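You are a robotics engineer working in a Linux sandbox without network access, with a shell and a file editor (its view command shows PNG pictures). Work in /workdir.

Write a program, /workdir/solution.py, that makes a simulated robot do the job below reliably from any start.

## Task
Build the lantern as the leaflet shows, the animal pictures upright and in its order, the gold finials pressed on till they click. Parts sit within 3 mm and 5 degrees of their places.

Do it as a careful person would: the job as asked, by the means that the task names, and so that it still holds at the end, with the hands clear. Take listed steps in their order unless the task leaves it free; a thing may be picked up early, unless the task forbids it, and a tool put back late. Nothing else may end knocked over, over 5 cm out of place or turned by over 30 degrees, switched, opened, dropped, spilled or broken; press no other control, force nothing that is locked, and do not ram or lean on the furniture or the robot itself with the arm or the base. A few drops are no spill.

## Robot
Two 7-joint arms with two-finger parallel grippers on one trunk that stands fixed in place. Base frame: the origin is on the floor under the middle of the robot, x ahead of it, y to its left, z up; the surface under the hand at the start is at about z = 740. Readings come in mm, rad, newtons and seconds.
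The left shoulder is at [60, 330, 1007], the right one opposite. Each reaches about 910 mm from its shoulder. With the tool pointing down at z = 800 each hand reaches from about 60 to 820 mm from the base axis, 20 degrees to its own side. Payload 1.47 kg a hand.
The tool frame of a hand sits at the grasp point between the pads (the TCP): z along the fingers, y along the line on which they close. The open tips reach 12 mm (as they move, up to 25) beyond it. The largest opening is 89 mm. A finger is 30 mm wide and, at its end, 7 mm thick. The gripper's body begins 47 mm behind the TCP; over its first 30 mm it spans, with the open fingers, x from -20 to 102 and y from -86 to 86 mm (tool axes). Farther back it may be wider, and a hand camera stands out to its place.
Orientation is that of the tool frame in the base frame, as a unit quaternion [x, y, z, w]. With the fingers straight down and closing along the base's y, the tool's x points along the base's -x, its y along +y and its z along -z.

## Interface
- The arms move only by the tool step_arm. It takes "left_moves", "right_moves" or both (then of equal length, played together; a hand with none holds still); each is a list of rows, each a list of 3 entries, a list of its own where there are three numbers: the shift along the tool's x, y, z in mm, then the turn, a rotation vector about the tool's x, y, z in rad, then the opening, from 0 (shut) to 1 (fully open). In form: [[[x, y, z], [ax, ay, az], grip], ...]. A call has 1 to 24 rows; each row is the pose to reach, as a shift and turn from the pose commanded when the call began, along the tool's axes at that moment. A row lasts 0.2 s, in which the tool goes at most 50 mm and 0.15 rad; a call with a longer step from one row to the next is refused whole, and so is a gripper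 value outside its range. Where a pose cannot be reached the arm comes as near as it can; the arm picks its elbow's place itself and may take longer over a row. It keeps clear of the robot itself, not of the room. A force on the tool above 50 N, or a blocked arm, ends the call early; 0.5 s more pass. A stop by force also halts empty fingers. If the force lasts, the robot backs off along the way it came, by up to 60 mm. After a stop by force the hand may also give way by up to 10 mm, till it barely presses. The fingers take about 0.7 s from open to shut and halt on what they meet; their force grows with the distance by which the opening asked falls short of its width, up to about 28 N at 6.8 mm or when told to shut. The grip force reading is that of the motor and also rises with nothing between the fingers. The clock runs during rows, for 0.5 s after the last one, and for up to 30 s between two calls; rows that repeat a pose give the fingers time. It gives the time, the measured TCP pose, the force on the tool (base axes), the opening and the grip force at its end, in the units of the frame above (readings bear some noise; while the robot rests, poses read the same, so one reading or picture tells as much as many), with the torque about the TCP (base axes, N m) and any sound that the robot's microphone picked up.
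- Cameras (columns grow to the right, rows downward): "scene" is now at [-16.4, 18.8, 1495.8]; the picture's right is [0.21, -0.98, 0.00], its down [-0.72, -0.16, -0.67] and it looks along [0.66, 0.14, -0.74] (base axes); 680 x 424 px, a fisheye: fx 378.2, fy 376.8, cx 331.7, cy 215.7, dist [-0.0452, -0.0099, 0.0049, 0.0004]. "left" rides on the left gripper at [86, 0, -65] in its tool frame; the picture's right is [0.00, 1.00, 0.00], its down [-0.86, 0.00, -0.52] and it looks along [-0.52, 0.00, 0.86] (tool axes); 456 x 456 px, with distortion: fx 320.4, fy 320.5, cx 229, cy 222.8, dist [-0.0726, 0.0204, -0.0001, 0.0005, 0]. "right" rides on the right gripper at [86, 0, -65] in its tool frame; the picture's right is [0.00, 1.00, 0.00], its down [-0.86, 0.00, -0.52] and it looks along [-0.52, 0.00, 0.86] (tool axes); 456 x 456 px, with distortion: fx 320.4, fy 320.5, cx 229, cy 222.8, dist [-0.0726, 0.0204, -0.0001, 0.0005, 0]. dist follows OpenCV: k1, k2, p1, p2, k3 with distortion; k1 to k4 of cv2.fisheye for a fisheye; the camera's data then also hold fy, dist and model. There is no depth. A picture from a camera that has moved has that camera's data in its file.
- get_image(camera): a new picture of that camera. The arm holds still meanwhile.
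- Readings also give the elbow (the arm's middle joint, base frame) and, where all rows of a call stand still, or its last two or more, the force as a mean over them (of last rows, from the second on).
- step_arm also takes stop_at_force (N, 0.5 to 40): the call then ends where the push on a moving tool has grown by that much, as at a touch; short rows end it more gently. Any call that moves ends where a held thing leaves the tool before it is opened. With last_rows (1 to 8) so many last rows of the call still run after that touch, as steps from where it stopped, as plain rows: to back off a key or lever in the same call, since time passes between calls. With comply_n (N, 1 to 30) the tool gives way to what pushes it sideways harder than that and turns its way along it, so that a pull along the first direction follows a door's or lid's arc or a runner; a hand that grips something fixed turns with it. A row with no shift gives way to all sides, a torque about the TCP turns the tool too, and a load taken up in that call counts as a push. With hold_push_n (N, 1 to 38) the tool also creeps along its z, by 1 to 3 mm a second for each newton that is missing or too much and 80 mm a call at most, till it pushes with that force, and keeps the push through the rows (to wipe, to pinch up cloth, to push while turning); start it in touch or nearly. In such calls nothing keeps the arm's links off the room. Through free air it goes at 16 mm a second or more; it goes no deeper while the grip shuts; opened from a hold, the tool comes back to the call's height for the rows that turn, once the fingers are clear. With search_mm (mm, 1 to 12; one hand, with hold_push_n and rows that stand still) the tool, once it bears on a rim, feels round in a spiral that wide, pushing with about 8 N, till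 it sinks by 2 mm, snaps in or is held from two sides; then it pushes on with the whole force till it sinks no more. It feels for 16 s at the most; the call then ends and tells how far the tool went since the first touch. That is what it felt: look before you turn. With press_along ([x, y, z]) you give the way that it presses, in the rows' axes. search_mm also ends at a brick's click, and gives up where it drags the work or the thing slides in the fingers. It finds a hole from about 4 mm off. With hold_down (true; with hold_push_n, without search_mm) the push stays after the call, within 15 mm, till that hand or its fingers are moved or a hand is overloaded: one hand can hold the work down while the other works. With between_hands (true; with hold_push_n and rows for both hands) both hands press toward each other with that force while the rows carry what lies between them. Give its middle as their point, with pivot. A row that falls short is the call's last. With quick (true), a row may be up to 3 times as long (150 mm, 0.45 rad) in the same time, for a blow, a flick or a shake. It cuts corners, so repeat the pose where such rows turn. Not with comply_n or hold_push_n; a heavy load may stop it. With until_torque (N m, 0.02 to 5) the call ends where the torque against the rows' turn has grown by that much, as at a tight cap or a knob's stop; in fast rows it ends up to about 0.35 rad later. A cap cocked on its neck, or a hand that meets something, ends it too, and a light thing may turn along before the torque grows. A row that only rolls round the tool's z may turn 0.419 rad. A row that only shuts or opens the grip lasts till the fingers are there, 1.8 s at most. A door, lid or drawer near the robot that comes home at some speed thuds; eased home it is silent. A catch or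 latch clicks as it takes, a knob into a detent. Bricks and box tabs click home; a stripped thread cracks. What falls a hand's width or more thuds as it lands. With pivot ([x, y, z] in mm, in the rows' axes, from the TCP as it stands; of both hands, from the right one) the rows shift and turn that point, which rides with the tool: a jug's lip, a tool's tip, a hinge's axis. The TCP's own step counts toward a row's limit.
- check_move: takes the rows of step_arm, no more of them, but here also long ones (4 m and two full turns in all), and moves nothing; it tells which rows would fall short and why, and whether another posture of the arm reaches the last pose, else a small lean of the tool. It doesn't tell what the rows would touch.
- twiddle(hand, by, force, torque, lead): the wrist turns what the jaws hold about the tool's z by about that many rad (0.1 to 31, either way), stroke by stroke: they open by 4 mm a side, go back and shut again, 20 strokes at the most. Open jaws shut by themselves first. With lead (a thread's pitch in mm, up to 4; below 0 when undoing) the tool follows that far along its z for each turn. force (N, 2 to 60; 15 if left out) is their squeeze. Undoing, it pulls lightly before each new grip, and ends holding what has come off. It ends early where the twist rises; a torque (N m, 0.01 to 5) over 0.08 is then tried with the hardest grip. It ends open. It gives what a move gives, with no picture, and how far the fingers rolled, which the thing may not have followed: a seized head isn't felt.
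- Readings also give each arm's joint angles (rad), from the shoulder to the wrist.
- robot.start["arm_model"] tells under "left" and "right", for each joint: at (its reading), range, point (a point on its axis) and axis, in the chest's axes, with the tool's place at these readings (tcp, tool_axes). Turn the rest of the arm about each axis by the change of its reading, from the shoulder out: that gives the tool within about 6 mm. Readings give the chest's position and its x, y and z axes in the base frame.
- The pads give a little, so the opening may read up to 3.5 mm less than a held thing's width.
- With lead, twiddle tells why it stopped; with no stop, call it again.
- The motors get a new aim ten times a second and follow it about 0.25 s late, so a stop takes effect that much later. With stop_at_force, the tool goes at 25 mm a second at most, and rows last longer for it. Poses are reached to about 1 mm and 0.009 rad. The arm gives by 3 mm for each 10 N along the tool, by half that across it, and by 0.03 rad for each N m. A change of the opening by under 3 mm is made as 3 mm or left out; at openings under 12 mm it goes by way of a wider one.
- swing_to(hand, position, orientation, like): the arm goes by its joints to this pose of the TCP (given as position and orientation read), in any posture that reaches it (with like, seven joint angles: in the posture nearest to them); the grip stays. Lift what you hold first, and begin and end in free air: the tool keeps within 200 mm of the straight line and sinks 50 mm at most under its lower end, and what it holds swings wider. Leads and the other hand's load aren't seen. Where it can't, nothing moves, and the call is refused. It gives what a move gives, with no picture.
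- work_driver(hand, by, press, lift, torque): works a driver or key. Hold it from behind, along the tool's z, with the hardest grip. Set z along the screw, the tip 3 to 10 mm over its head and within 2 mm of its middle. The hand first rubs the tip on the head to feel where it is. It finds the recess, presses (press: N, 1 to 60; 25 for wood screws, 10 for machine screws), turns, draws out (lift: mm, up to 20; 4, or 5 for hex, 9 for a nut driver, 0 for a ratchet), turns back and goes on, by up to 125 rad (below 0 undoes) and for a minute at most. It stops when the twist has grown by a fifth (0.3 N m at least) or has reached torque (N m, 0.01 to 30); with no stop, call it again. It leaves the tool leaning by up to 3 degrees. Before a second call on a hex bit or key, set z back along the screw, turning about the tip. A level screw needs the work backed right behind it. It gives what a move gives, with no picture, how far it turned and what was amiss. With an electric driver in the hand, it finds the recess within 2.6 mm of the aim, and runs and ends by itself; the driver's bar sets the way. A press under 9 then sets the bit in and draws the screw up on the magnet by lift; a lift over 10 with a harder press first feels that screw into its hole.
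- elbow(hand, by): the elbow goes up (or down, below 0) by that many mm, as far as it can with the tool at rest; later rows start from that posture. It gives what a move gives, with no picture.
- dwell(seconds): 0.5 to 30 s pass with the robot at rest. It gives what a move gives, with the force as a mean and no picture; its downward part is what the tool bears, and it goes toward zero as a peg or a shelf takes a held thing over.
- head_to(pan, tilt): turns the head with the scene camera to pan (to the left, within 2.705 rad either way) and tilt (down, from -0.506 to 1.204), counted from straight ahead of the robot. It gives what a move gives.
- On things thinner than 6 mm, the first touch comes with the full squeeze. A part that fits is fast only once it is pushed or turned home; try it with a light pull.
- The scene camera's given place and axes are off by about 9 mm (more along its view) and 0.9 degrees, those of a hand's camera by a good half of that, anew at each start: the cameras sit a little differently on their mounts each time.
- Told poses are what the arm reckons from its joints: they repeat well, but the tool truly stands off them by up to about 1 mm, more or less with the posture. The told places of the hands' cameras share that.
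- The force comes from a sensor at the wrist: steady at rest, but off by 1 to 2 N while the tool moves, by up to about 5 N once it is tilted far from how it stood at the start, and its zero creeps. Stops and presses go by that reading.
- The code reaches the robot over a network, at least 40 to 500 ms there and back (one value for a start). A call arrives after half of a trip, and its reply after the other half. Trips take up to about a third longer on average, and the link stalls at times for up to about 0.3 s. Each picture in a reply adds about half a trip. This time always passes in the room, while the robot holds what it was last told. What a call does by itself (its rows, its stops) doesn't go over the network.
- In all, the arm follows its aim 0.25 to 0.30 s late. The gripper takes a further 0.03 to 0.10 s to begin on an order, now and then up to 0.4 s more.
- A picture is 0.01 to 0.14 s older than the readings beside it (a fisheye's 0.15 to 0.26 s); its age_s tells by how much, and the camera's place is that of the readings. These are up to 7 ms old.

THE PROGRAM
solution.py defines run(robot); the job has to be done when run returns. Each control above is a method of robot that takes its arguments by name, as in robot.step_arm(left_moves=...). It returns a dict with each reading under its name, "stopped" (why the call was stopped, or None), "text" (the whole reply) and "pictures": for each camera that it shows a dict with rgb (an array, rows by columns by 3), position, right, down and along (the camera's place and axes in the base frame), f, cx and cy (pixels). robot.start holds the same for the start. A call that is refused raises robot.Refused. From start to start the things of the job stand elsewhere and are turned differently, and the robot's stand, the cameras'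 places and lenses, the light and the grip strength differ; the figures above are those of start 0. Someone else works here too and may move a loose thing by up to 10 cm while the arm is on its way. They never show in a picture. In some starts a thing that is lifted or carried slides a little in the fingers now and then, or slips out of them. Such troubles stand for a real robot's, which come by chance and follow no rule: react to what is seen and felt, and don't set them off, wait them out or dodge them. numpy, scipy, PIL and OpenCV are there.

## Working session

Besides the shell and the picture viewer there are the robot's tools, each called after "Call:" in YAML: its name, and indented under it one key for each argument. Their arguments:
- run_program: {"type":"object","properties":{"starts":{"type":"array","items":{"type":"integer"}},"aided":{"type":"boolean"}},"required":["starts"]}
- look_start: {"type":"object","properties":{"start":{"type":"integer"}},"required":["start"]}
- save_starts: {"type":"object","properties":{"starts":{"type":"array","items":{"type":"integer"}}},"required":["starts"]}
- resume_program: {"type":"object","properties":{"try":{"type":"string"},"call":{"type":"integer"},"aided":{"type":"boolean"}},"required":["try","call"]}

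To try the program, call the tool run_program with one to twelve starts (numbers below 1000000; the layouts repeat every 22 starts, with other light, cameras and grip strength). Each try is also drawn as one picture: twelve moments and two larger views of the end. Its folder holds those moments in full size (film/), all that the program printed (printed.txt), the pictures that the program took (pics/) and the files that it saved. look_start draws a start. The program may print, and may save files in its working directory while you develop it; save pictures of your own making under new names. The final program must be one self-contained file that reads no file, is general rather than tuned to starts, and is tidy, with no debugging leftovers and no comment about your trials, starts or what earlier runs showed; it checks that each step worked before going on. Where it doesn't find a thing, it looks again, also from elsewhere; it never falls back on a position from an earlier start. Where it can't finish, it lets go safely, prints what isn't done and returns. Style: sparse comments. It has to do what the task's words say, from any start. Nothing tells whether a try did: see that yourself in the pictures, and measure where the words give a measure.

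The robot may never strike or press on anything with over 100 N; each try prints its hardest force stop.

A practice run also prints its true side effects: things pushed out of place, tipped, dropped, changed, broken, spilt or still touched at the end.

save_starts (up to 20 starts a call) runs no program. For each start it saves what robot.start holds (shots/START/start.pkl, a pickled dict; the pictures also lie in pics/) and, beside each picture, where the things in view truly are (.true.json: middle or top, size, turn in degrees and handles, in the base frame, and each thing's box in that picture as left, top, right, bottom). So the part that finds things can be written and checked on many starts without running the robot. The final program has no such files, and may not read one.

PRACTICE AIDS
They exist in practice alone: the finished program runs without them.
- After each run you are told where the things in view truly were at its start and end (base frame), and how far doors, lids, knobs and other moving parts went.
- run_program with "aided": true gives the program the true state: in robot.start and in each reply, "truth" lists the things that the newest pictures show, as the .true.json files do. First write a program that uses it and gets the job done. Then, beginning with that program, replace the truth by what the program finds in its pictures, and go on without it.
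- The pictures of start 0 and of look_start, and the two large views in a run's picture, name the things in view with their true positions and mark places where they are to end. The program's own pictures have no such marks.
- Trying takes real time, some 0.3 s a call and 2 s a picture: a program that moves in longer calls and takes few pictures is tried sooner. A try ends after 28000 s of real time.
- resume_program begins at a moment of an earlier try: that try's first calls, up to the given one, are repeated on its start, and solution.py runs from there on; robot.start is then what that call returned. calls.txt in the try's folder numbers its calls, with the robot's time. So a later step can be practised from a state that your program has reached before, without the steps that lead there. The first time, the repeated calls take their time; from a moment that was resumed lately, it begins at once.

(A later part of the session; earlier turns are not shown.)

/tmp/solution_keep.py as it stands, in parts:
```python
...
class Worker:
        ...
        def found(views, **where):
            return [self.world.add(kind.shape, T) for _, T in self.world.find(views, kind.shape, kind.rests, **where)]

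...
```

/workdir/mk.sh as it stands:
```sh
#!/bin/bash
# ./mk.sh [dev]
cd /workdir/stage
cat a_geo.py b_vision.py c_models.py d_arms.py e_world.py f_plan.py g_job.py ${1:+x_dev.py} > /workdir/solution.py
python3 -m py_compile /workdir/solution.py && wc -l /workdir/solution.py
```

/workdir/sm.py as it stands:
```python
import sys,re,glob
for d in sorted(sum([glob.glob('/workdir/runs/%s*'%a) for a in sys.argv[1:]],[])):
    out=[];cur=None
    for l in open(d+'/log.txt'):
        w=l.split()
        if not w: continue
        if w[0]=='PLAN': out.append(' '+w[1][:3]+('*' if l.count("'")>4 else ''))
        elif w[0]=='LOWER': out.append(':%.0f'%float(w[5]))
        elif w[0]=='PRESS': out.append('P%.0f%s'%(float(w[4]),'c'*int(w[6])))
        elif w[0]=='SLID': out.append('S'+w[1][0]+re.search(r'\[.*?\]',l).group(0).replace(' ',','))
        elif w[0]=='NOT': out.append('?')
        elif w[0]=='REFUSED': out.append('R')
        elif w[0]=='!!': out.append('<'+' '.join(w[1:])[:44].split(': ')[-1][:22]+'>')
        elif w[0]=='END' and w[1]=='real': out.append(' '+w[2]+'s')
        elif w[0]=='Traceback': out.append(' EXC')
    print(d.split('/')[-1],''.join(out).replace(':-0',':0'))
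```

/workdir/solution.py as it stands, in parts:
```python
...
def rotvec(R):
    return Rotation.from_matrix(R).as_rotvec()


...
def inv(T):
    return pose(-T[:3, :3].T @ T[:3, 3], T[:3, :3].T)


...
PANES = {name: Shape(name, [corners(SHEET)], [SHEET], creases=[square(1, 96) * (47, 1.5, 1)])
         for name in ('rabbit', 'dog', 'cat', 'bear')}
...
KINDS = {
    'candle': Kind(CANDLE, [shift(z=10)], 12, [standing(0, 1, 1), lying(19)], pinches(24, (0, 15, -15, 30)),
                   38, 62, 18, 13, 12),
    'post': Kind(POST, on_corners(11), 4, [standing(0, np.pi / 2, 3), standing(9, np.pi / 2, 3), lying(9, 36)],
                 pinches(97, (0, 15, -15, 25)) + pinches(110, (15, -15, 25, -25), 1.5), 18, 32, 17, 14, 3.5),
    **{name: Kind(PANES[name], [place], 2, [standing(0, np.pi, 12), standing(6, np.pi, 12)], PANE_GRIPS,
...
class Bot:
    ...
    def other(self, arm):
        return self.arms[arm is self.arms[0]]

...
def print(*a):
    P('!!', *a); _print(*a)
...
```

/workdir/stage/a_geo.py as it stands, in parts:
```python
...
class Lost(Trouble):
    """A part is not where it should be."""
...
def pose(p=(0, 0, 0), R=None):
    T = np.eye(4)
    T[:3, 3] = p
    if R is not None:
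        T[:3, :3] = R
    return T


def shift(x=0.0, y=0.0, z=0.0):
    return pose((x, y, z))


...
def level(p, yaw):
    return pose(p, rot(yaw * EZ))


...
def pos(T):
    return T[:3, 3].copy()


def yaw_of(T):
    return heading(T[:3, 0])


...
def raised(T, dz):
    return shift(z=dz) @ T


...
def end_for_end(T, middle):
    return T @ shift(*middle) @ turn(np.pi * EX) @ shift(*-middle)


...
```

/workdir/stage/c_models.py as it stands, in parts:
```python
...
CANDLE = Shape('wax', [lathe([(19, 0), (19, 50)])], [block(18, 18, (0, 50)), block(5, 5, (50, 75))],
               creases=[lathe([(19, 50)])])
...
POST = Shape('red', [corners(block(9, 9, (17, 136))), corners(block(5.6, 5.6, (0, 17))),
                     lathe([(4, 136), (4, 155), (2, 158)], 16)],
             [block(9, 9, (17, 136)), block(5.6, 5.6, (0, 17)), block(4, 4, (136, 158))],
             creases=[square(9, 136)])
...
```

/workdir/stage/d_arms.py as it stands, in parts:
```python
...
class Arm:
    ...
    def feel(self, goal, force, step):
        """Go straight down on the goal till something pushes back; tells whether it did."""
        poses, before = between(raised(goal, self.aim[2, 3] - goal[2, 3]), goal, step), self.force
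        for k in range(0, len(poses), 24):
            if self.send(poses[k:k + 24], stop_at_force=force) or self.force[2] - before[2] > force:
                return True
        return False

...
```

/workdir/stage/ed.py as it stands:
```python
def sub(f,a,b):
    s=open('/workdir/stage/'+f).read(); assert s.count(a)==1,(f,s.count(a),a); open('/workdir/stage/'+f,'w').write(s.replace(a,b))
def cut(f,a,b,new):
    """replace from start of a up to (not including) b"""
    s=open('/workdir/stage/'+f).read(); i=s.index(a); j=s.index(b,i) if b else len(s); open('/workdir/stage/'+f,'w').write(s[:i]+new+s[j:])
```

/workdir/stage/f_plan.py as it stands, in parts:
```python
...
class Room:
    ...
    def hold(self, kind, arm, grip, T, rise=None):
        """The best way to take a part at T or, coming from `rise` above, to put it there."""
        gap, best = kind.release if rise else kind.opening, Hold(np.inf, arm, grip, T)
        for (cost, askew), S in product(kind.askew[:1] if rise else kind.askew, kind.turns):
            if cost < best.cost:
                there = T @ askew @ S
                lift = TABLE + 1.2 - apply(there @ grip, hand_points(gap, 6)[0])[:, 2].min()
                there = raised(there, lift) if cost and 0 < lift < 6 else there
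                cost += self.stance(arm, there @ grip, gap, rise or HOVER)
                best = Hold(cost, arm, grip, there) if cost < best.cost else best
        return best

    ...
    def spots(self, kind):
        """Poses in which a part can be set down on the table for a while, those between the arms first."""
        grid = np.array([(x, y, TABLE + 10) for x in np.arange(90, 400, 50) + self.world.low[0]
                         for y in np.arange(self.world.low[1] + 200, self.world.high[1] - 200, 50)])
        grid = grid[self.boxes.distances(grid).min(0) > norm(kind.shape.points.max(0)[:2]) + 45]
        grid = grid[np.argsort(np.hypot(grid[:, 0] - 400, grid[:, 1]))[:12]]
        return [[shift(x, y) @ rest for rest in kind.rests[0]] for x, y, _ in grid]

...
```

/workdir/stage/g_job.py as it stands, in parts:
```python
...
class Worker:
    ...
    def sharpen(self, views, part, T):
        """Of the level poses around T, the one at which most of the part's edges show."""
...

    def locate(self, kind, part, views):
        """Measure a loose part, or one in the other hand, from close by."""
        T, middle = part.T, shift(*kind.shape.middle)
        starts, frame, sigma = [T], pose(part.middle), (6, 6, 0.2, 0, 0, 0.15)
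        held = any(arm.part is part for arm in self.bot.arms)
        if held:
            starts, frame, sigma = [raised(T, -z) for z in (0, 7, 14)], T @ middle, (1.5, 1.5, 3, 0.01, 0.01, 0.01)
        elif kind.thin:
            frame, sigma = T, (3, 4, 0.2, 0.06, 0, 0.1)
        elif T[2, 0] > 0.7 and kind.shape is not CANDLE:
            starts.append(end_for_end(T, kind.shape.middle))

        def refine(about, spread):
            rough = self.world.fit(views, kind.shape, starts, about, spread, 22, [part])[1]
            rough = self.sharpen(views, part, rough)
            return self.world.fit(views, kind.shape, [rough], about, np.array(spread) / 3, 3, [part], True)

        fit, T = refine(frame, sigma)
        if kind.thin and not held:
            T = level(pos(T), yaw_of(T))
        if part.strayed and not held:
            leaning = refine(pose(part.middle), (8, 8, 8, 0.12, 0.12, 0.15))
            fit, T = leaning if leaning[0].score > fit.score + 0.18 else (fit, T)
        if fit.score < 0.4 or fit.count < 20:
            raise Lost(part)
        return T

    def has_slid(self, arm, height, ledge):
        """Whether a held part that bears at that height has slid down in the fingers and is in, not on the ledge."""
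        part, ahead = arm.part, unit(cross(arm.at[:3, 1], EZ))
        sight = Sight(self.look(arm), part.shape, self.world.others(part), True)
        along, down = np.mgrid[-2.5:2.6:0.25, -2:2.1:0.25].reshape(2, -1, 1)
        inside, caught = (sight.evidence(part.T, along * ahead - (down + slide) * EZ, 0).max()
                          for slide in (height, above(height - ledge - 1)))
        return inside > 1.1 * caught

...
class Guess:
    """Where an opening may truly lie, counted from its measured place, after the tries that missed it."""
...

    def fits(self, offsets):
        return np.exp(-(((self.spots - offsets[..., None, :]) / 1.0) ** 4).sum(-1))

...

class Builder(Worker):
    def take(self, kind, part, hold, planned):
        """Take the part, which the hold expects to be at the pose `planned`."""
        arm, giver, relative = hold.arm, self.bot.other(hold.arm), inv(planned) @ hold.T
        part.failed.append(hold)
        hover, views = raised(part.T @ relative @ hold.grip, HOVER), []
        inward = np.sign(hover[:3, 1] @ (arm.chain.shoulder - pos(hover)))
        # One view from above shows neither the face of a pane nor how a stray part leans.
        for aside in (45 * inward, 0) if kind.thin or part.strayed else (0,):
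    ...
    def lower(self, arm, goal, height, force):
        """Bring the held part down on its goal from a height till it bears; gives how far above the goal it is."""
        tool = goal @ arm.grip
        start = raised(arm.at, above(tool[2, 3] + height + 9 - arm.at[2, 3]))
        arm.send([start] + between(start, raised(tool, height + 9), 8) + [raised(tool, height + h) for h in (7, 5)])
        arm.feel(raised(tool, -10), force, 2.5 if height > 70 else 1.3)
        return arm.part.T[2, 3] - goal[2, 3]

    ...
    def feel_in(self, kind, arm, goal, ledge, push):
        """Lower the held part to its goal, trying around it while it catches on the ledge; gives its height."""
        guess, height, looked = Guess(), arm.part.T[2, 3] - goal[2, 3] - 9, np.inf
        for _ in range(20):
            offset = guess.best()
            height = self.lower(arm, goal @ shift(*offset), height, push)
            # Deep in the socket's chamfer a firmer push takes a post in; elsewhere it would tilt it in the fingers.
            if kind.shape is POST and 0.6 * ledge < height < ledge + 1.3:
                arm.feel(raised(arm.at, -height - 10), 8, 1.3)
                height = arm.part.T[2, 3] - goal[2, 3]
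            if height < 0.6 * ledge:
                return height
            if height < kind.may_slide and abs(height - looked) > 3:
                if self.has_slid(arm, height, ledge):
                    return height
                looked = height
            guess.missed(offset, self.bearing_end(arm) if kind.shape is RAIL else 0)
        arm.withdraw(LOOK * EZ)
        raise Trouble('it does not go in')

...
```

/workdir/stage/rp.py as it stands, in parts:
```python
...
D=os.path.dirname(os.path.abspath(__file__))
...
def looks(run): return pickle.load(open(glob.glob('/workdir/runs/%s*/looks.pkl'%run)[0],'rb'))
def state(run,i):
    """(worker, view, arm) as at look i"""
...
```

```bash
cd /workdir/stage && cat rp.py t19.py ed.py
```

```text
import pickle,glob,sys,os,json
import numpy as np
sys.path.insert(0,'/workdir')
from montage import mont
D=os.path.dirname(os.path.abspath(__file__))
for f in ('a_geo.py','b_vision.py','c_models.py','d_arms.py','e_world.py','f_plan.py','g_job.py'):
    exec(compile(open(D+'/'+f).read(),f,'exec'))
np.set_printoptions(precision=1,suppress=True,linewidth=170)
NAMES={id(k.shape):n for n,k in KINDS.items()}; NAMES.update({id(globals()[n]):n for n in('BASE','LEAFLET','CARTON','PAD','RACK','STAND','REST')})
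SHAPES={n:(KINDS[n].shape if n in KINDS else globals()[n]) for n in NAMES.values()}
_st=pickle.load(open('/workdir/shots/0/start.pkl','rb'))
class FakeRobot: start=_st
@lru_cache(8)
def looks(run): return pickle.load(open(glob.glob('/workdir/runs/%s*/looks.pkl'%run)[0],'rb'))
def state(run,i):
    """(worker, view, arm) as at look i"""
    e=looks(run)[i]; w=Builder(FakeRobot()); cam=Camera(); cam.__dict__.update(e['camera'])
    pic=dict(e['pic']); pic['rgb']=cv2.imdecode(pic['rgb'],1)
    w.world.low,w.world.high=e['table']; w.unexplored=[]
    for n,T,place in e['things']:
        t=w.world.add(SHAPES[n],T.copy())
        if n=='BASE': w.base=t
        if place is not None: w.built[t]=place
    for a,h,(blocks,at),q in zip(w.bot.arms,e['held'],e['hands'],e['q']):
        a.at=a.aim=at; a.q=q; a.gap=a.opening=2*blocks[0][0][1]-2.8*(h is not None and int(run[:3])>22)
        if h is not None: a.part=w.world.things[h]; a.grip=inv(a.part.T)@at
    hands=[(finger_blocks(a.gap+2.8*bool(a.part))+BODY*(a.name!=e['cam']),a.at) for a in w.bot.arms]
    v=View(pic,e['told'],cam,hands); v.truth=e['truth']
    return w,v,{a.name:a for a in w.bot.arms}.get(e['cam'])
def truth(v,shape,T):
    key=NAMES[id(shape)]; m=apply(T,shape.middle)
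    c=[t for t in v.truth if key in t['name']]
    return min(c,key=lambda t:norm(np.array(t['centre'])-m)) if c else None
def bgr(view,gamma=0.7): return (255*(np.clip(view.rgb[...,::-1],0,255)/255)**gamma).astype(np.uint8).copy()
def upright(view,im): return im if view.fisheye else im[::-1,::-1].copy()
def draw(sights,Ts,zoom=3,pad=20,crop=True,reach=3,chan=False):
    view=sights[0].view; im=bgr(view)
    if chan: im=cv2.cvtColor(np.uint8(np.clip(view.channel(sights[0].shape.colour)*170,0,255)),cv2.COLOR_GRAY2BGR)
    im=cv2.resize(im,None,fx=zoom,fy=zoom,interpolation=cv2.INTER_CUBIC); alluv=[np.zeros((0,2))]
    for s,T in zip(sights,Ts):
        M=inv(view.T)@T; s.measure(M,reach)
        if not len(s.points): continue
        uv=view.pixels(apply(M,s.points)); r=s.errors(M); alluv.append(uv)
        for p,d,w in zip(uv,r,s.weight):
            c=(0,255,0) if abs(d)<0.6 and w>0.1 else (0,255,255) if abs(d)<1.2 and w>0.1 else (255,0,255) if w>0.1 else (255,128,0)
            cv2.circle(im,tuple(np.rint((p+0.5)*zoom-0.5).astype(int)),0 if zoom<2 else 1,c,-1)
    uv=np.vstack(alluv)
    if crop and len(uv):
        a=np.maximum((uv.min(0)-pad)*zoom,0).astype(int); b=((uv.max(0)+pad)*zoom).astype(int)
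        im=im[a[1]:b[1],a[0]:b[0]]
    return upright(view,im)
def wire(v,groups,im=None,zoom=1,col=(0,255,0)):
    im=cv2.resize(bgr(v),None,fx=zoom,fy=zoom,interpolation=cv2.INTER_CUBIC) if im is None else im
    for blocks,T in groups:
        for b in blocks:
            C=apply(inv(v.T)@T,corners(b))
            for i in range(8):
                for k in (1,2,4):
                    if not i&k:
                        P=C[i]+(C[i|k]-C[i])*np.linspace(0,1,12)[:,None]; P=P[(P[:,2]>5)&(np.hypot(P[:,0],P[:,1])<(1.2 if not v.fisheye else 3)*P[:,2])]
                        if len(P)>1: cv2.polylines(im,[np.rint((v.pixels(P)+0.5)*zoom-0.5).astype(np.int32)],False,col,1)
    return im
def row(ims,out='/workdir/pics/t.png'):
    h=max(i.shape[0] for i in ims); cv2.imwrite(out,np.hstack([cv2.copyMakeBorder(i,0,h-i.shape[0],0,4,0) for i in ims]))
def grid(run,idx,cols=6,size=300,out='/workdir/pics/t.png'):
    ims=[]
    for i in idx:
        w,v,a=state(run,i); im=upright(v,bgr(v)); ims.append(cv2.resize(im,(size,size*im.shape[0]//im.shape[1]),interpolation=cv2.INTER_AREA))
    mont(ims,out,cols,labels=list(idx))
FITS=[]; _Fit=Fit
class Fit(_Fit):
    def __init__(s,*a,**k): _Fit.__init__(s,*a,**k); FITS.append(s)
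from rp import *
import re
cases=[]
for d in sorted(glob.glob('/workdir/runs/03[2367]*')):
    run=d.split('/')[-1]; L=looks(run)
    for i,e in enumerate(L):
        if e['cam']=='scene': continue
        k=['left','right'].index(e['cam']); h=e['held'][1-k]
        if h is not None and e['held'][k] is None:
            if cases and cases[-1][0]==run and cases[-1][1][-1]==i-1 and len(cases[-1][1])==1 and e['things'][h][0] in PANES: cases[-1][1].append(i)
            else: cases.append((run,[i],e['things'][h][0]))
for run,idx,name in cases:
    w,v,a=state(run,idx[-1]); views=[state(run,i)[1] for i in idx]; kind=KINDS[name]; p=w.bot.other(a).part; T=p.T; middle=shift(*kind.shape.middle); o=[]
    for sig,zs,reach in (((1.5,1.5,3,0.01,0.01,0.01),(0,7,14),22),((2,1.5,3,0.01,0.06,0.015),(0,7,14),22),((2,1.5,3,0.01,0.06,0.015),(0,4,8,12),10),((2,1.5,3,0.01,0.06,0.015),(0,4,8,12),15)):
        f,S=w.world.fit(views,kind.shape,[raised(T,-z) for z in zs],T@middle,sig,reach,[p]); S=w.sharpen(views,p,S)
        f2,S2=w.world.fit(views,kind.shape,[S],T@middle,np.array(sig)/3,3,[p],True)
        D=inv(T@middle)@S2@middle; o.append('%.2f %.2f %s %.0f'%(f.score,f2.score,np.rint(pos(D)).astype(int).tolist(),np.degrees(rotvec(D[:3,:3]))[1]))
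    print(run[:3],run[9:],name,' | '.join(o),flush=True)
def sub(f,a,b):
    s=open('/workdir/stage/'+f).read(); assert s.count(a)==1,(f,s.count(a),a); open('/workdir/stage/'+f,'w').write(s.replace(a,b))
def cut(f,a,b,new):
    """replace from start of a up to (not including) b"""
    s=open('/workdir/stage/'+f).read(); i=s.index(a); j=s.index(b,i) if b else len(s); open('/workdir/stage/'+f,'w').write(s[:i]+new+s[j:])
```

```bash
cd /workdir && python3 sm.py 032 033 037; grep -n "LOWER post\|MISSED\|PLAN post\|LANTERN" runs/037_start4409/log.txt | sed -n 1,90p
```

```text
032_start1013  can:0 pos:0 pos:0 pos:0 pos:1 rab:1 dog:0 cat:0 bea:0 rai<the fingers missed it> rai<it went astray> rai:0 rai:0 rai:23:0 rai:0 fra:0 finR:1P-1c finR:1P-0c fin:2P-1c fin*:0:1P-1c roo:1<the lantern is built> 1311s
032_start1036  can:0 pos:15SF[11.,,17.4]:18:0 pos:15SF[11.6,16.8]:16:15:0 pos:3P-1 pos:1 rab:6P-1 dog<it went astray> dog:6P-4<it is not at its place> dog:118:118:113:113:113:-10P-4<it is not at its place> dog:119:119:119:119:118:118:119:118:118:118:118:118:118:118:118:118:118:118:118:118<it does not go in> dog:119:118:118:118:118:118:118:118:118:118:118:118:118:118:118:118:118:118:117:124<it does not go in> dog:124:124:125:124:124:124:124:124:124:124:124:124:124:124:124:124:124:124:124:124<it does not go in> dog:124:124:124:124:124:124:124:124:124:124:124:124:124:124:124:123:123:124:123:124<it does not go in> dog:123:123:123:123:124:123:123:124:123:123:123:123:123:123:123:123:123:123:123:123<it does not go in> dog:123:123:123:123:122:123:123:123:123:122:123:122:122:122:122:123:122:123:122:123<it does not go in> dog:122:123:122:123:123:123:123:123:123:122:123:123:123:122:123:122:122:122:122:123<it does not go in> dog:122:122:122:123:122:122:122:122:122:122:122:122:122:122:122:122:122:122:122:122<it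 does not go in> dog:122:122:121:122:121:121:122:122:121:121:122:121:121:122:122:121:121:122:120:122<it does not go in> dog:121:121:121:121:121:121:121:121:121:120:121:121:121:121:121:121:120:121:120:121<it does not go in><it does not go in>:10SF[0.,0.]:10:10:10:10:10:10:10:10:10:10:10:10:10:10:10:14SF[0.,0.]:10SF[0.,0.]:10:9<it does not go in><1 x dog, 1 x cat, 1 x > 2616s
032_start1059  can:0 pos:0 pos:0 pos:15SF[16.7,20.,]:16:0 pos:14SF[17.1,18.8]:16:0 rab:0 dog:0 cat:0 bea:0 rai:0 rai:0 rai:0 rai:0 fra:0 fin:1P-1c fin*:0:1P-1c fin*:0:1P-1c fin*<it lies otherwise than> fin*:0:1P-1c roo:0<the lantern is built> 1361s
032_start1082 <no free way for the ri><no free way for the ri><no free way for the ri><no free way for the ri><no free way for the ri><no free way for the ri> EXC EXC 61s
033_start2204  can:0 pos:14SF[15.3,20.7]:16:0 pos:15SF[13.5,19.,]:15:0 pos:15SF[15.8,22.,]:0 pos:2 rab:0 dog:0 cat:0 bea*:1 rai:0 rai:2 rai<it went astray> rai:0 rai:0 fra:0 fin:1P-1c finR<the right arm fell 126> finR<the right arm fell 126> finR<the right arm fell 126> fin:1P-1c fin<it lies otherwise than> fin*:0:2P-1c fin*<it lies otherwise than> fin:1P-1c roo:0<the lantern is built> 1483s
033_start2205  can:1 pos:0 pos:0 pos:14SF[16.4,19.7]:16:15:15:15:15:15:16:15:17:17:14:15:16:15:15:17:17:0 pos:15SF[15.8,18.8]:16:1 rab:0 dog:0 cat:0 bea:0 rai:22:0 rai:0 rai:0 rai:0 fra<it went astray> fra:5P-1 fin<it lies otherwise than> fin:1P-1c fin:2P-0c finR<the right arm fell 35 > finRR<the right arm fell 33 > finRR<the right arm fell 35 > fin*:-1:1P-1c fin*<it lies otherwise than> finR<the right arm fell 95 > finR<the right arm fell 94 > finR<the right arm fell 100> finR<the right arm fell 98 > finR<the right arm fell 100> finR<the right arm fell 101> finR<the right arm fell 100> finR<the right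 arm fell 101> finR<the right arm fell 101><the right arm fell 101><1 x finial, 1 x roof> 1580s
033_start2206  can<it went astray> can:0 pos:14SF[14.5,20.2]:17:0 pos:15SF[14.3,18.9]:17:0 pos:14SF[16.5,20.7]:15:-1 pos:15SF[15.2,18.6]:15:0 rab:0 dog:0 cat:1 bea:0 rai:0 rai:0 rai:0 rai:-1 fra:0 fin:1P-0c fin*:0:2P-0c fin*:0:2P0c fin*:0:1P-0c roo:1<the lantern is built> 1588s
033_start2207  can:0 pos:2 pos:0 pos:0 pos:0 rab:0 dog:6P-1 cat:0 bea:0 rai:0 rai:0 rai:0 rai:0 fra:1 fin*:0:2P-1c fin*:0:2P-1c fin*<it lies otherwise than> fin:1P-1c fin*<the fingers met someth> fin*<the fingers missed it> fin*<the fingers missed it> fin*<the fingers missed it> fin*<the fingers missed it> fin*<the fingers missed it> fin*<the fingers missed it> fin*<the fingers missed it> fin*<the fingers missed it> fin*:1:1P-1c roo:1<the lantern is built> 1534s
033_start2208  can:16SF[35.4,80.4]:17:0 pos:14SF[16.2,19.6]:14:0 pos:0 pos:15SF[17.4,22.2]:15:0 pos:15SF[17.3,20.9]:0 rab:0 dog:0 cat:0 bea<it lies otherwise than> bea:0 rai:0 rai:0 rai:0 rai:0 fra:0 fin:2P-0c fin<it lies otherwise than> fin*:0:1P-1c fin*:1:1P-1c fin*<it lies otherwise than> fin*:0:2P-1c roo:1<the lantern is built> 1424s
033_start2210  can:0 pos:15SF[13.5,19.6]:15:0 pos:15SF[13.9,17.5]:16:0 pos:14SF[17.1,22.6]:15:14:15:15:14:16:17:14:14:17:17:17:16:16:15:15:17:14:16<it does not go in> pos:17SF[15.7,19.2]:16:15:17:16:15:17:17:15:0 pos:15SF[16.6,19.2]:15:0 rab:0 dog:0 cat:0 bea*:-1 rai:0 rai:0 rai:0 rai:0 fra:0 fin:2P-1c fin:2P-0c fin*:0:1P-1c fin*:0:1P-0c roo:1<the lantern is built> 1618s
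037_start4409  can:0 pos:17SF[13.7,15.6]:17:17:17:17:17:17:17:17:16:17:17:17:17:17:17:16:17:16:17<it does not go in> pos:17SF[13.,,15.1]:17:17:17:17:17:17:17:17:15 pos:1 pos:0 pos:15SF[14.7,27.7]:15 rab:0 dog:0 cat*:-1 bea*<it lies otherwise than> bea*R:2 rai:0 rai:0 rai:0 rai:0 fra:0 fin<it lies otherwise than> finR:1P-0c fin:2P-1c fin<it lies otherwise than> fin*:0:2P-1c fin*<the fingers missed it> fin*<it went astray> fin:2P-1c roo:1<the lantern is built> 1744s
037_start4411  can:-1 pos:15 pos:0 pos:14 pos:0 rab:0 dog:-1 cat*:0 bea*:1 rai:-1 rai:0 rai:0 rai<the fingers missed it> rai<the fingers missed it> rai<the fingers missed it> rai:0 fra:0 fin<it lies otherwise than> fin*:0:2P-0c fin*:0:4P-0c fin*:0:2P-0c fin*<there is no place to p><no grip reaches it><there is no place to p><no grip reaches it><there is no place to p><no grip reaches it><there is no place to p><no grip reaches it><there is no place to p><no grip reaches it><no grip reaches it><there is no place to p><1 x finial, 1 x roof> 1664s
037_start4414  can:5P-0 pos:14 pos:15 pos:15SF[13.7,20.5]:14:15 pos:15SF[14.9,22.,]:14 rab:7P-0 dog:0 cat*<it went astray> cat*:-11P0 bea*<it went astray> bea<it lies otherwise than> bea<the fingers missed it> bea<it went astray> bea<it went astray> bea<it went astray> bea<it went astray> bea<it lies otherwise than> bea<it went astray> bea<it went astray><it went astray><1 x bear, 4 x rail, 1 > 1368s
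037_start4415  can:-1 pos:0 pos:0 pos:0 pos:0 rab:0 dog:0 cat:0 bea:0 rai:23:0 rai:0 rai<the fingers missed it> rai<the fingers missed it> rai<the fingers missed it> rai:0 rai:-1 fra:1 fin*:0:2P-1c fin*:0:3P-1c fin*:0:1P-1c fin*:0:1P-1c roo:1<the lantern is built> 1568s
037_start4416  can:-1 pos:15 pos:15 pos:14 pos:15 rab:0 dog:0 cat:0 bea:0 rai:-1 rai:0 rai<the fingers met someth> rai<it went astray> rai:0 rai<the fingers met someth> rai:-2 fra:0 fin:2P1c fin:0P-0c fin*:0:1P-0c fin*:0:3P1c roo:1<the lantern is built> 1455s
037_start4419  can:0 pos:0 pos:15SF[13.3,17.6]:16:1 pos:14 pos:0 rab:6P-0 dog:5P-1 cat:0 bea:1 rai:0 rai<it went astray> rai:0 rai:0 rai:0 fra:0 fin:1P-1c fin*:0:2P-0c fin*:-2:1P-1c fin*:0:1P-0c roo:1<the lantern is built> 1605s
80: LANTERN 0.96 491 [ 0.9 -0.5 -0.2] -0.07 deg swell 0.10 -> [590.6 149.6] -0.13
88: LANTERN 0.95 527 [-0.  -0.2 -0.3] 0.04 deg swell 0.12 -> [590.6 149.4] -0.09
90:PLAN post [741. 263.] -> [643. 201.] ['l0:0.3', 'l0:0.0'] 1s call 84 real 242
106: LANTERN 0.97 343 [ 0.1  0.3 -0. ] 0.08 deg swell -0.06 -> [590.6 149.7] -0.01
109: LOWER post from 34 short 16.9 off [ 0.2 -0.6]
112: MISSED [0. 0.] next [1.2 0. ]
115: LOWER post from 17 short 17.0 off [0.3 1.2]
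116: MISSED [1.2 0. ] next [-1.2  0. ]
119: LOWER post from 17 short 17.0 off [1.2 0.4]
120: MISSED [-1.2  0. ] next [ 0.  -1.5]
123: LOWER post from 17 short 16.9 off [0.5 1.1]
124: MISSED [ 0.  -1.5] next [0.  1.5]
127: LOWER post from 17 short 17.2 off [-0.2  0.8]
128: MISSED [0.  1.5] next [-1.8 -1. ]
131: LOWER post from 17 short 17.2 off [ 0.3 -1.3]
132: MISSED [-1.8 -1. ] next [1.8 1. ]
135: LOWER post from 17 short 16.9 off [-0.6 -1. ]
136: MISSED [1.8 1. ] next [ 1.8 -1.2]
139: LOWER post from 17 short 17.1 off [-0.6  0.1]
140: MISSED [ 1.8 -1.2] next [-1.8  1.2]
143: LOWER post from 17 short 16.9 off [-0.   0.3]
144: MISSED [-1.8  1.2] next [-3.  0.]
147: LOWER post from 17 short 16.0 off [-0.2  0.2]
148: MISSED [-3.  0.] next [3. 0.]
151: LOWER post from 16 short 17.0 off [-0.5 -0.8]
152: MISSED [3. 0.] next [0. 0.]
155: LOWER post from 17 short 17.1 off [-0.7 -1. ]
156: MISSED [0. 0.] next [1. 2.]
159: LOWER post from 17 short 16.9 off [0.5 0.4]
160: MISSED [1. 2.] next [-1. -2.]
163: LOWER post from 17 short 17.0 off [ 0.3 -0.2]
164: MISSED [-1. -2.] next [ 1. -2.]
167: LOWER post from 17 short 16.9 off [ 0.2 -0. ]
168: MISSED [ 1. -2.] next [-1.  2.]
171: LOWER post from 17 short 17.3 off [0.7 0.2]
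172: MISSED [-1.  2.] next [-3.  -1.8]
175: LOWER post from 17 short 15.9 off [-0.3 -0.1]
176: MISSED [-3.  -1.8] next [3.  1.8]
179: LOWER post from 16 short 17.0 off [-0.6 -0.4]
180: MISSED [3.  1.8] next [-3.   1.5]
183: LOWER post from 17 short 16.1 off [0.1 0.2]
184: MISSED [-3.   1.5] next [ 3.  -1.5]
187: LOWER post from 16 short 17.0 off [ 0.2 -0.2]
188: MISSED [ 3.  -1.5] next [-1.5  0.2]
191:PLAN post [645. 200.] -> [643. 202.] ['l8:0.0', 'l8:0.0'] 0s call 142 real 391
194: LANTERN 0.96 338 [ 0.2 -0.3 -0.1] -0.08 deg swell -0.09 -> [590.9 149.5] -0.09
197: LOWER post from 33 short 16.9 off [-0.4 -0.3]
200: MISSED [0. 0.] next [1.2 0. ]
203: LOWER post from 17 short 17.2 off [-0.9 -0.2]
204: MISSED [1.2 0. ] next [-1.2  0. ]
207: LOWER post from 17 short 17.0 off [1.1 0.2]
208: MISSED [-1.2  0. ] next [ 0.  -1.5]
211: LOWER post from 17 short 17.0 off [ 1.1 -0.7]
212: MISSED [ 0.  -1.5] next [0.  1.5]
215: LOWER post from 17 short 16.9 off [ 0.5 -0.9]
216: MISSED [0.  1.5] next [-1.8 -1. ]
219: LOWER post from 17 short 16.9 off [ 0.8 -0.7]
220: MISSED [-1.8 -1. ] next [1.8 1. ]
223: LOWER post from 17 short 16.8 off [0.1 0.9]
224: MISSED [1.8 1. ] next [ 1.8 -1.2]
227: LOWER post from 17 short 17.0 off [ 0.6 -0.7]
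228: MISSED [ 1.8 -1.2] next [-1.8  1.2]
231: LOWER post from 17 short 16.8 off [0.7 0.2]
232: MISSED [-1.8  1.2] next [-3.  0.]
235: LOWER post from 17 short 15.2 off [-0.1 -0.2]
240: LANTERN 0.94 453 [-0.3 -0.2 -0.2] -0.00 deg swell 0.02 -> [590.6 149.2] -0.09
242:PLAN post [735. 214.] -> [642.  97.] ['l0:0.4', 'l0:0.0'] 1s call 172 real 466
257: LANTERN 0.85 346 [ 0.   0.3 -0.4] 0.08 deg swell 0.25 -> [590.6 149.6] -0.02
261: LOWER post from 34 short 0.7 off [ 0.  -0.3]
265: LANTERN 0.79 438 [-0.1 -0.2 -0.2] 0.09 deg swell -0.07 -> [590.5 149.4] 0.07
267:PLAN post [747. 313.] -> [538. 201.] ['l0:0.6', 'l0:0.0'] 1s call 193 real 501
284: LANTERN 0.95 322 [ 0.2 -0.5  0.1] -0.12 deg swell 0.03 -> [590.7 148.9] -0.05
288: LOWER post from 33 short 0.4 off [-1.1  0.3]
292: LANTERN 0.82 323 [-0.1  0.1 -0.1] 0.04 deg swell 0.06 -> [590.6 149. ] -0.01
294:PLAN post [752. 363.] -> [539.  97.] ['l1:0.6', 'l1:0.0'] 0s call 216 real 539
310: LANTERN 0.88 501 [-0.3 -0.1 -0.4] -0.07 deg swell 0.00 -> [590.4 149. ] -0.08
313: LOWER post from 34 short 15.4 off [ 0.9 -0.4]
316: MISSED [0. 0.] next [1.2 0. ]
319: LOWER post from 15 short 14.7 off [-1.1 -0. ]
324: LANTERN 0.82 558 [-0.   0.2 -0.4] 0.06 deg swell 0.01 -> [590.3 149.2] -0.02
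344: LANTERN 0.86 448 [ 0.4 -0.4 -0. ] -0.05 deg swell -0.12 -> [590.7 148.8] -0.07
353: LANTERN 0.88 722 [-0.2  0.4  0.5] -0.15 deg swell -0.22 -> [590.6 149.2] -0.21
372: LANTERN 0.88 433 [0.1 0.1 0.1] 0.17 deg swell -0.18 -> [590.7 149.4] -0.04
381: LANTERN 0.89 700 [-0.   0.   0.2] 0.02 deg swell -0.14 -> [590.6 149.4] -0.03
434: LANTERN 0.86 396 [0.4 0.2 0.1] 0.01 deg swell -0.18 -> [591.  149.6] -0.02
443: LANTERN 0.84 580 [-0.3 -0.4  0.4] 0.05 deg swell -0.26 -> [590.7 149.2] 0.03
492: LANTERN 0.84 324 [ 0.2 -0.1 -0.2] 0.05 deg swell -0.14 -> [590.9 149.1] 0.08
501: LANTERN 0.81 520 [-0.   0.2  0.2] -0.15 deg swell -0.25 -> [590.9 149.3] -0.07
517: LANTERN 0.84 361 [0.1 0.1 0.2] 0.01 deg swell -0.29 -> [591.  149.4] -0.06
526: LANTERN 0.86 444 [-0.1 -0.1  0.3] -0.00 deg swell -0.33 -> [590.9 149.3] -0.07
```

```bash
cd /workdir/stage && cat > /tmp/e1.py <<'EOF'
from ed import *
sub('f_plan.py', "there = raised(there, lift) if cost and 0 < lift < 6 else there",
    "there = raised(there, lift) if 0 < lift < (2 if rise else 6 * bool(cost)) else there")
cut('g_job.py', "    def locate(self, kind, part, views):", "    def has_slid(", '''    def refine(self, views, part, starts, frame, sigma, reach=22):
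        """A rough fit and then a close one; gives how well the part shows, and its pose."""
        rough, T = self.world.fit(views, part.shape, starts, frame, sigma, reach, [part])
        fit, T = self.world.fit(views, part.shape, [self.sharpen(views, part, T)], frame, np.array(sigma) / 3, 3,
                                [part], True)
        return fit.score * (fit.count >= 20 and rough.score > 0.25), T

    def locate(self, kind, part, views):
        """Measure a loose part, or one in the other hand, from close by."""
        T, middle = part.T, pose(part.middle)
        if any(arm.part is part for arm in self.bot.arms):
            sigma = (2, 1.5, 3, 0.01, 0.06 if kind.thin or kind.shape is CANDLE else 0.01, 0.015)
            score, T = max((self.refine(views, part, [raised(T, -z) for z in np.arange(0, 15, step)],
                                        T @ shift(*kind.shape.middle), sigma, reach)
                            for step, reach in ((7, 22), (4, 10))), key=lambda found: found[0])
        else:
            if kind.thin:
                score, T = self.refine(views, part, [T], T, (3, 4, 0.2, 0.06, 0, 0.1))
                T = level(pos(T), yaw_of(T))
            else:
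                other_way = [end_for_end(T, kind.shape.middle)] * int(T[2, 0] > 0.7 and kind.shape is not CANDLE)
                score, T = self.refine(views, part, [T] + other_way, middle, (6, 6, 0.2, 0, 0, 0.15))
            if part.strayed:
                leaning = self.refine(views, part, [T], middle, (8, 8, 8, 0.12, 0.12, 0.15))
                score, T = leaning if leaning[0] > score + 0.18 else (score, T)
        if score < 0.4:
            raise Lost(part)
        return T

''')
cut('g_job.py', "    def fits(self, offsets):", "class Builder(", '''    def fits(self, offsets, play=1.0):
        return np.exp(-(((self.spots - offsets[..., None, :]) / play) ** 4).sum(-1))

    def best(self):
        return self.spots[np.argmax(self.fits(self.spots) @ self.chance)]

    def missed(self, offset, end):
        """`end` is 1 or -1 where the part bore on that end of its x axis, else 0."""
        self.chance *= 1 - 0.9 * self.fits(offset)
        if end:
            self.chance *= np.where(end * (offset - self.spots)[:, 0] > 0.6, 1, 0.1)

    def met_chamfer(self, offset, met):
        near = self.fits(offset, 2.5)
        self.chance *= 0.15 + (near if met else 1 - near)


''')
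cut('g_job.py', "        guess, height, looked = Guess()", "            if height < 0.6 * ledge:", '''        guess, height, looked, flat = Guess(), arm.part.T[2, 3] - goal[2, 3] - 9, np.inf, kind.entry
        for _ in range(20):
            offset = guess.best()
            height = self.lower(arm, goal @ shift(*offset), height, push)
            if kind.shape is POST and height > 0.6 * ledge:
                flat = max(flat, height)
                guess.met_chamfer(offset, height < flat - 0.7)
                if height < flat - 0.7:
                    arm.feel(raised(arm.at, -height - 10), 8, 1.3)
                    height = arm.part.T[2, 3] - goal[2, 3]
''')
EOF
PYTHONPATH=. python3 /tmp/e1.py; grep -n "FIT refine\|FIT locate" /workdir/runs/03[2367]*/log.txt | awk '{print $4,$5}' | paste - - | awk '{n[$1]++; if ($2<0.45) l[$1]=l[$1] " " $2 "/" $4} END {for (k in n) print k, n[k], l[k]}'
```

```text
finial 104  0.00/0.00
rabbit 15 
rail 84  0.00/0.17 0.32/0.78 0.00/0.68 0.00/0.45 0.00/0.41 0.00/0.48 0.00/0.36
cat 20 
frame 14 
candle 26  0.01/0.25 0.07/0.36 0.08/0.42
bear 39  0.35/0.24 0.40/0.45 0.29/0.26 0.31/0.47 0.22/0.34 0.36/0.29 0.33/0.28 0.34/0.36 0.33/0.31 0.36/0.37 0.33/0.25 0.34/0.28 0.33/0.31 0.37/0.49 0.27/0.29 0.32/0.34 0.27/0.34 0.32/0.24
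roof 11 
post 81 
dog 18  0.44/0.75
```

```bash
cd /workdir && grep -H "FIT refine\|FIT locate" runs/03[2367]*/log.txt | awk '{print $4,$5}' | paste - - | awk '{k=$1; if (k=="rabbit"||k=="cat"||k=="dog"||k=="bear") k="pane"; print k, $4, $2}' | sort -k1,1 -k2,2n | awk '{c[$1]++; if (c[$1]<=(($1=="pane")?40:12)) l[$1]=l[$1] " " $2 "/" $3} END {for (k in c) print k, c[k], l[k]}'; grep -n "bear" runs/037_start4414/log.txt | head -40
```

```text
finial 104  0.00/0.00 0.44/0.77 0.48/0.48 0.52/0.72 0.55/0.73 0.56/0.76 0.57/0.54 0.57/0.55 0.57/0.60 0.57/0.62 0.57/0.63 0.58/0.64
rail 84  0.17/0.00 0.36/0.00 0.41/0.00 0.45/0.00 0.48/0.00 0.61/0.62 0.64/0.65 0.68/0.00 0.69/0.45 0.75/0.86 0.77/0.95 0.78/0.32
frame 14  0.54/0.71 0.61/0.77 0.61/0.86 0.65/0.82 0.67/0.80 0.67/0.88 0.68/0.89 0.69/0.86 0.69/0.88 0.70/0.78 0.72/0.79 0.72/0.82
candle 26  0.25/0.01 0.36/0.07 0.42/0.08 0.61/0.80 0.67/0.85 0.68/0.71 0.72/0.90 0.76/0.84 0.77/0.77 0.77/0.87 0.78/0.81 0.78/0.82
roof 11  0.52/0.94 0.84/0.96 0.86/0.96 0.92/0.95 0.92/0.95 0.94/0.95 0.95/0.95 0.95/0.95 0.95/0.95 0.96/0.96 0.96/0.96
post 81  0.59/0.84 0.64/0.82 0.65/0.82 0.66/0.83 0.69/0.90 0.74/0.84 0.74/0.87 0.75/0.87 0.75/0.93 0.77/0.88 0.78/0.92 0.79/0.91
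pane 92  0.24/0.32 0.24/0.35 0.25/0.33 0.26/0.29 0.28/0.33 0.28/0.34 0.29/0.27 0.29/0.36 0.31/0.33 0.31/0.33 0.34/0.22 0.34/0.27 0.34/0.32 0.36/0.34 0.37/0.36 0.40/0.48 0.45/0.40 0.46/0.46 0.47/0.31 0.49/0.37 0.58/0.66 0.58/0.89 0.67/0.86 0.68/0.81 0.69/0.93 0.70/0.65 0.73/0.93 0.74/0.68 0.74/0.93 0.75/0.44 0.77/0.78 0.77/0.88 0.79/0.96 0.80/0.74 0.82/0.87 0.82/0.97 0.83/0.81 0.83/0.88 0.83/0.95 0.84/0.63
58: find bear [('0.20', 712, -221)]
381:PLAN bear [ 712. -221.] -> [591. 202.] ['r9:2.4', 'r9:0.0', 'l2:0.5', 'l2:0.8'] 1s call 339 real 852
389: FIT refine bear 0.68 219 moved [ 1.9  2.9 -0.1] deg [-3.1  0.  -0.6] swell -0.17 
390: FIT refine bear 0.74 263 moved [-0.  0. -0.] deg [ 0.1  0.  -0.3] swell -0.07 
403: FIT refine bear 0.80 296 moved [ 0.9 -1.1  0.3] deg [ 0.1 -0.1  0. ] swell -0.38 
404: FIT refine bear 0.89 404 moved [0.1 0.2 0.1] deg [0.  0.  0.1] swell -0.19 
412:!! bear: it went astray
421: find bear [('0.09', 466, -10)]
422: find bear [('0.08', 464, -12)]
443: find bear [('0.14', 467, -6)]
444: find bear [('0.13', 466, -6)]
445:PLAN bear [467.  -6.] -> [591. 202.] ['l0:0.0', 'l0:0.0'] 0s call 406 real 969
453: FIT refine bear 0.35 148 moved [ 0.9  5.6 -0. ] deg [0.2 0.  0. ] swell 0.05 
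454: FIT refine bear 0.24 123 moved [ 0.3 -0.1  0. ] deg [-0.1 -0.  -0. ] swell -0.02 
455: FIT refine bear 0.40 175 moved [ 0.9 10.3  0.2] deg [ 0.1  9.  -0.9] swell -0.00 
456: FIT refine bear 0.45 207 moved [-0.  -0.1 -0.2] deg [-0.  -0.1 -0.8] swell 0.05 
457:!! bear: it lies otherwise than it seemed
458:PLAN bear [467.  -3.] -> [591. 202.] ['l2:1.4', 'l2:0.0'] 1s call 415 real 986
463: FIT refine bear 0.29 125 moved [ 0.9  4.9 -0.8] deg [ 0.9 -0.   0.9] swell 0.02 
464: FIT refine bear 0.26 163 moved [ 0.  -0.3  0. ] deg [0.3 0.  0.6] swell 0.01 
465: FIT refine bear 0.31 131 moved [0.2 6.9 1.3] deg [ 0.2 10.  -2.3] swell 0.00 
466: FIT refine bear 0.47 187 moved [-0.2  0.3  1. ] deg [-0.5 -0.3  0. ] swell 0.04 
472:!! bear: the fingers missed it
478: find bear [('0.12', 515, 44)]
479: find bear [('0.13', 514, 35)]
480:PLAN bear [514.  35.] -> [591. 202.] ['l2:4.0', 'l2:0.0'] 1s call 433 real 1014
487: FIT refine bear 0.22 89 moved [-1.6  2.4 -0.2] deg [ 5.4  0.  -0.2] swell 0.08 
488: FIT refine bear 0.34 162 moved [ 0.2  0.6 -0. ] deg [-0.5  0.1  0.8] swell -0.01 
489: FIT refine bear 0.36 130 moved [  2.7   3.  -26.8] deg [ 2.2 -1.5 -0.1] swell 0.17 
490: FIT refine bear 0.29 146 moved [-0.   0.6 -0. ] deg [ 0.  -0.4  1.9] swell 0.02 
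491:!! bear: it went astray
498: find bear [('0.08', 479, -3)]
499: find bear [('0.08', 516, -26)]
519: find bear [('0.14', 466, -6)]
520: find bear [('0.13', 466, -6)]
521:PLAN bear [466.  -6.] -> [591. 202.] ['l0:0.0', 'l0:0.0'] 0s call 475 real 1084
529: FIT refine bear 0.33 144 moved [1.2 6.  0. ] deg [ 0. -0.  0.] swell 0.01 
530: FIT refine bear 0.28 170 moved [ 0.1 -0.2 -0. ] deg [0.1 0.  0. ] swell -0.01 
531: FIT refine bear 0.34 146 moved [1.1 7.  0.1] deg [-0.   1.4 -0.2] swell -0.01 
532: FIT refine bear 0.36 167 moved [ 0.1 -0.1  0.1] deg [ 0.1 -0.6  0.1] swell 0.01 
```

```bash
cd /workdir/stage && cat > /tmp/e1.py <<'EOF'
from ed import *
sub('g_job.py', "        if score < 0.4:\n            raise Lost(part)", "        if score < (0.52 if kind.thin else 0.4):\n            raise Lost(part)")
EOF
PYTHONPATH=. python3 /tmp/e1.py; cat > t20.py <<'EOF'
from rp import *
cases=[]
for d in sorted(glob.glob('/workdir/runs/03[67]*')):
    run=d.split('/')[-1]; L=looks(run)
    for i,e in enumerate(L):
        if e['cam']=='scene': continue
        k=['left','right'].index(e['cam']); h=e['held'][1-k]
        if h is not None and e['held'][k] is None:
            if cases and cases[-1][0]==run and cases[-1][1][-1]==i-1 and len(cases[-1][1])==1 and e['things'][h][0] in PANES: cases[-1][1].append(i)
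            else: cases.append((run,[i],e['things'][h][0]))
for run,idx,name in cases:
    w,v,a=state(run,idx[-1]); views=[state(run,i)[1] for i in idx]; kind=KINDS[name]; p=w.bot.other(a).part; T=p.T; middle=shift(*kind.shape.middle)
    try:
        S2=w.locate(kind,p,views); D=inv(T@middle)@S2@middle; print(run,name,pos(D),np.degrees(rotvec(D[:3,:3])))
    except Lost: print(run,name,'lost')
EOF
python3 t20.py; cd .. && ./mk.sh dev && python3 -c "import solution" && wc -l solution.py; nproc
```

```text
036_start0 candle [ 0.7  0.3 -1. ] [-0.1  9.   2. ]
036_start0 post [-0.3  0.5 -2.7] [-0.1 -0.3  0. ]
036_start0 post [-2.  -0.  -4.8] [0.1 0.5 2.8]
036_start0 rail [ 1.8  0.4 -1.1] [-0.1 -0.1  0. ]
036_start0 rail [ 0.9 -0.2 -1. ] [-0.1 -0.1 -0.2]
036_start17 post [-2.  -0.1 -3.3] [ 0.   0.8 -0.5]
036_start17 post [-8.6  0.4 -4. ] [-0.1  0.1 -2.5]
036_start17 rail [-0.8 -0.9 -2.4] [-0.2  0.2 -0.2]
037_start4409 cat [ 3.2  0.3 -0.9] [-0.3 -0.1  0.1]
037_start4409 cat [4.8 0.7 0.9] [-0.1  0.6 -0.2]
037_start4409 bear [2.1 0.9 1.5] [ 0.3 -0.3  0.1]
037_start4411 cat [0.6 0.6 0.1] [ 0.  -0.1 -0. ]
037_start4411 bear [1.9 1.  1. ] [0.1 0.  0.3]
037_start4414 cat [ 2.1  0.6 -5.3] [ 0.2 -3.  -0.8]
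037_start4414 cat [ 2.3  2.8 -0.8] [ 0.4 -1.6  1.5]
037_start4414 cat [0.6 1.2 1.5] [ 0.3  3.9 -0.2]
037_start4414 bear [1.3 1.  0.4] [ 0.1 -0.1  0.1]
1949 /workdir/solution.py
1949 solution.py
2
```

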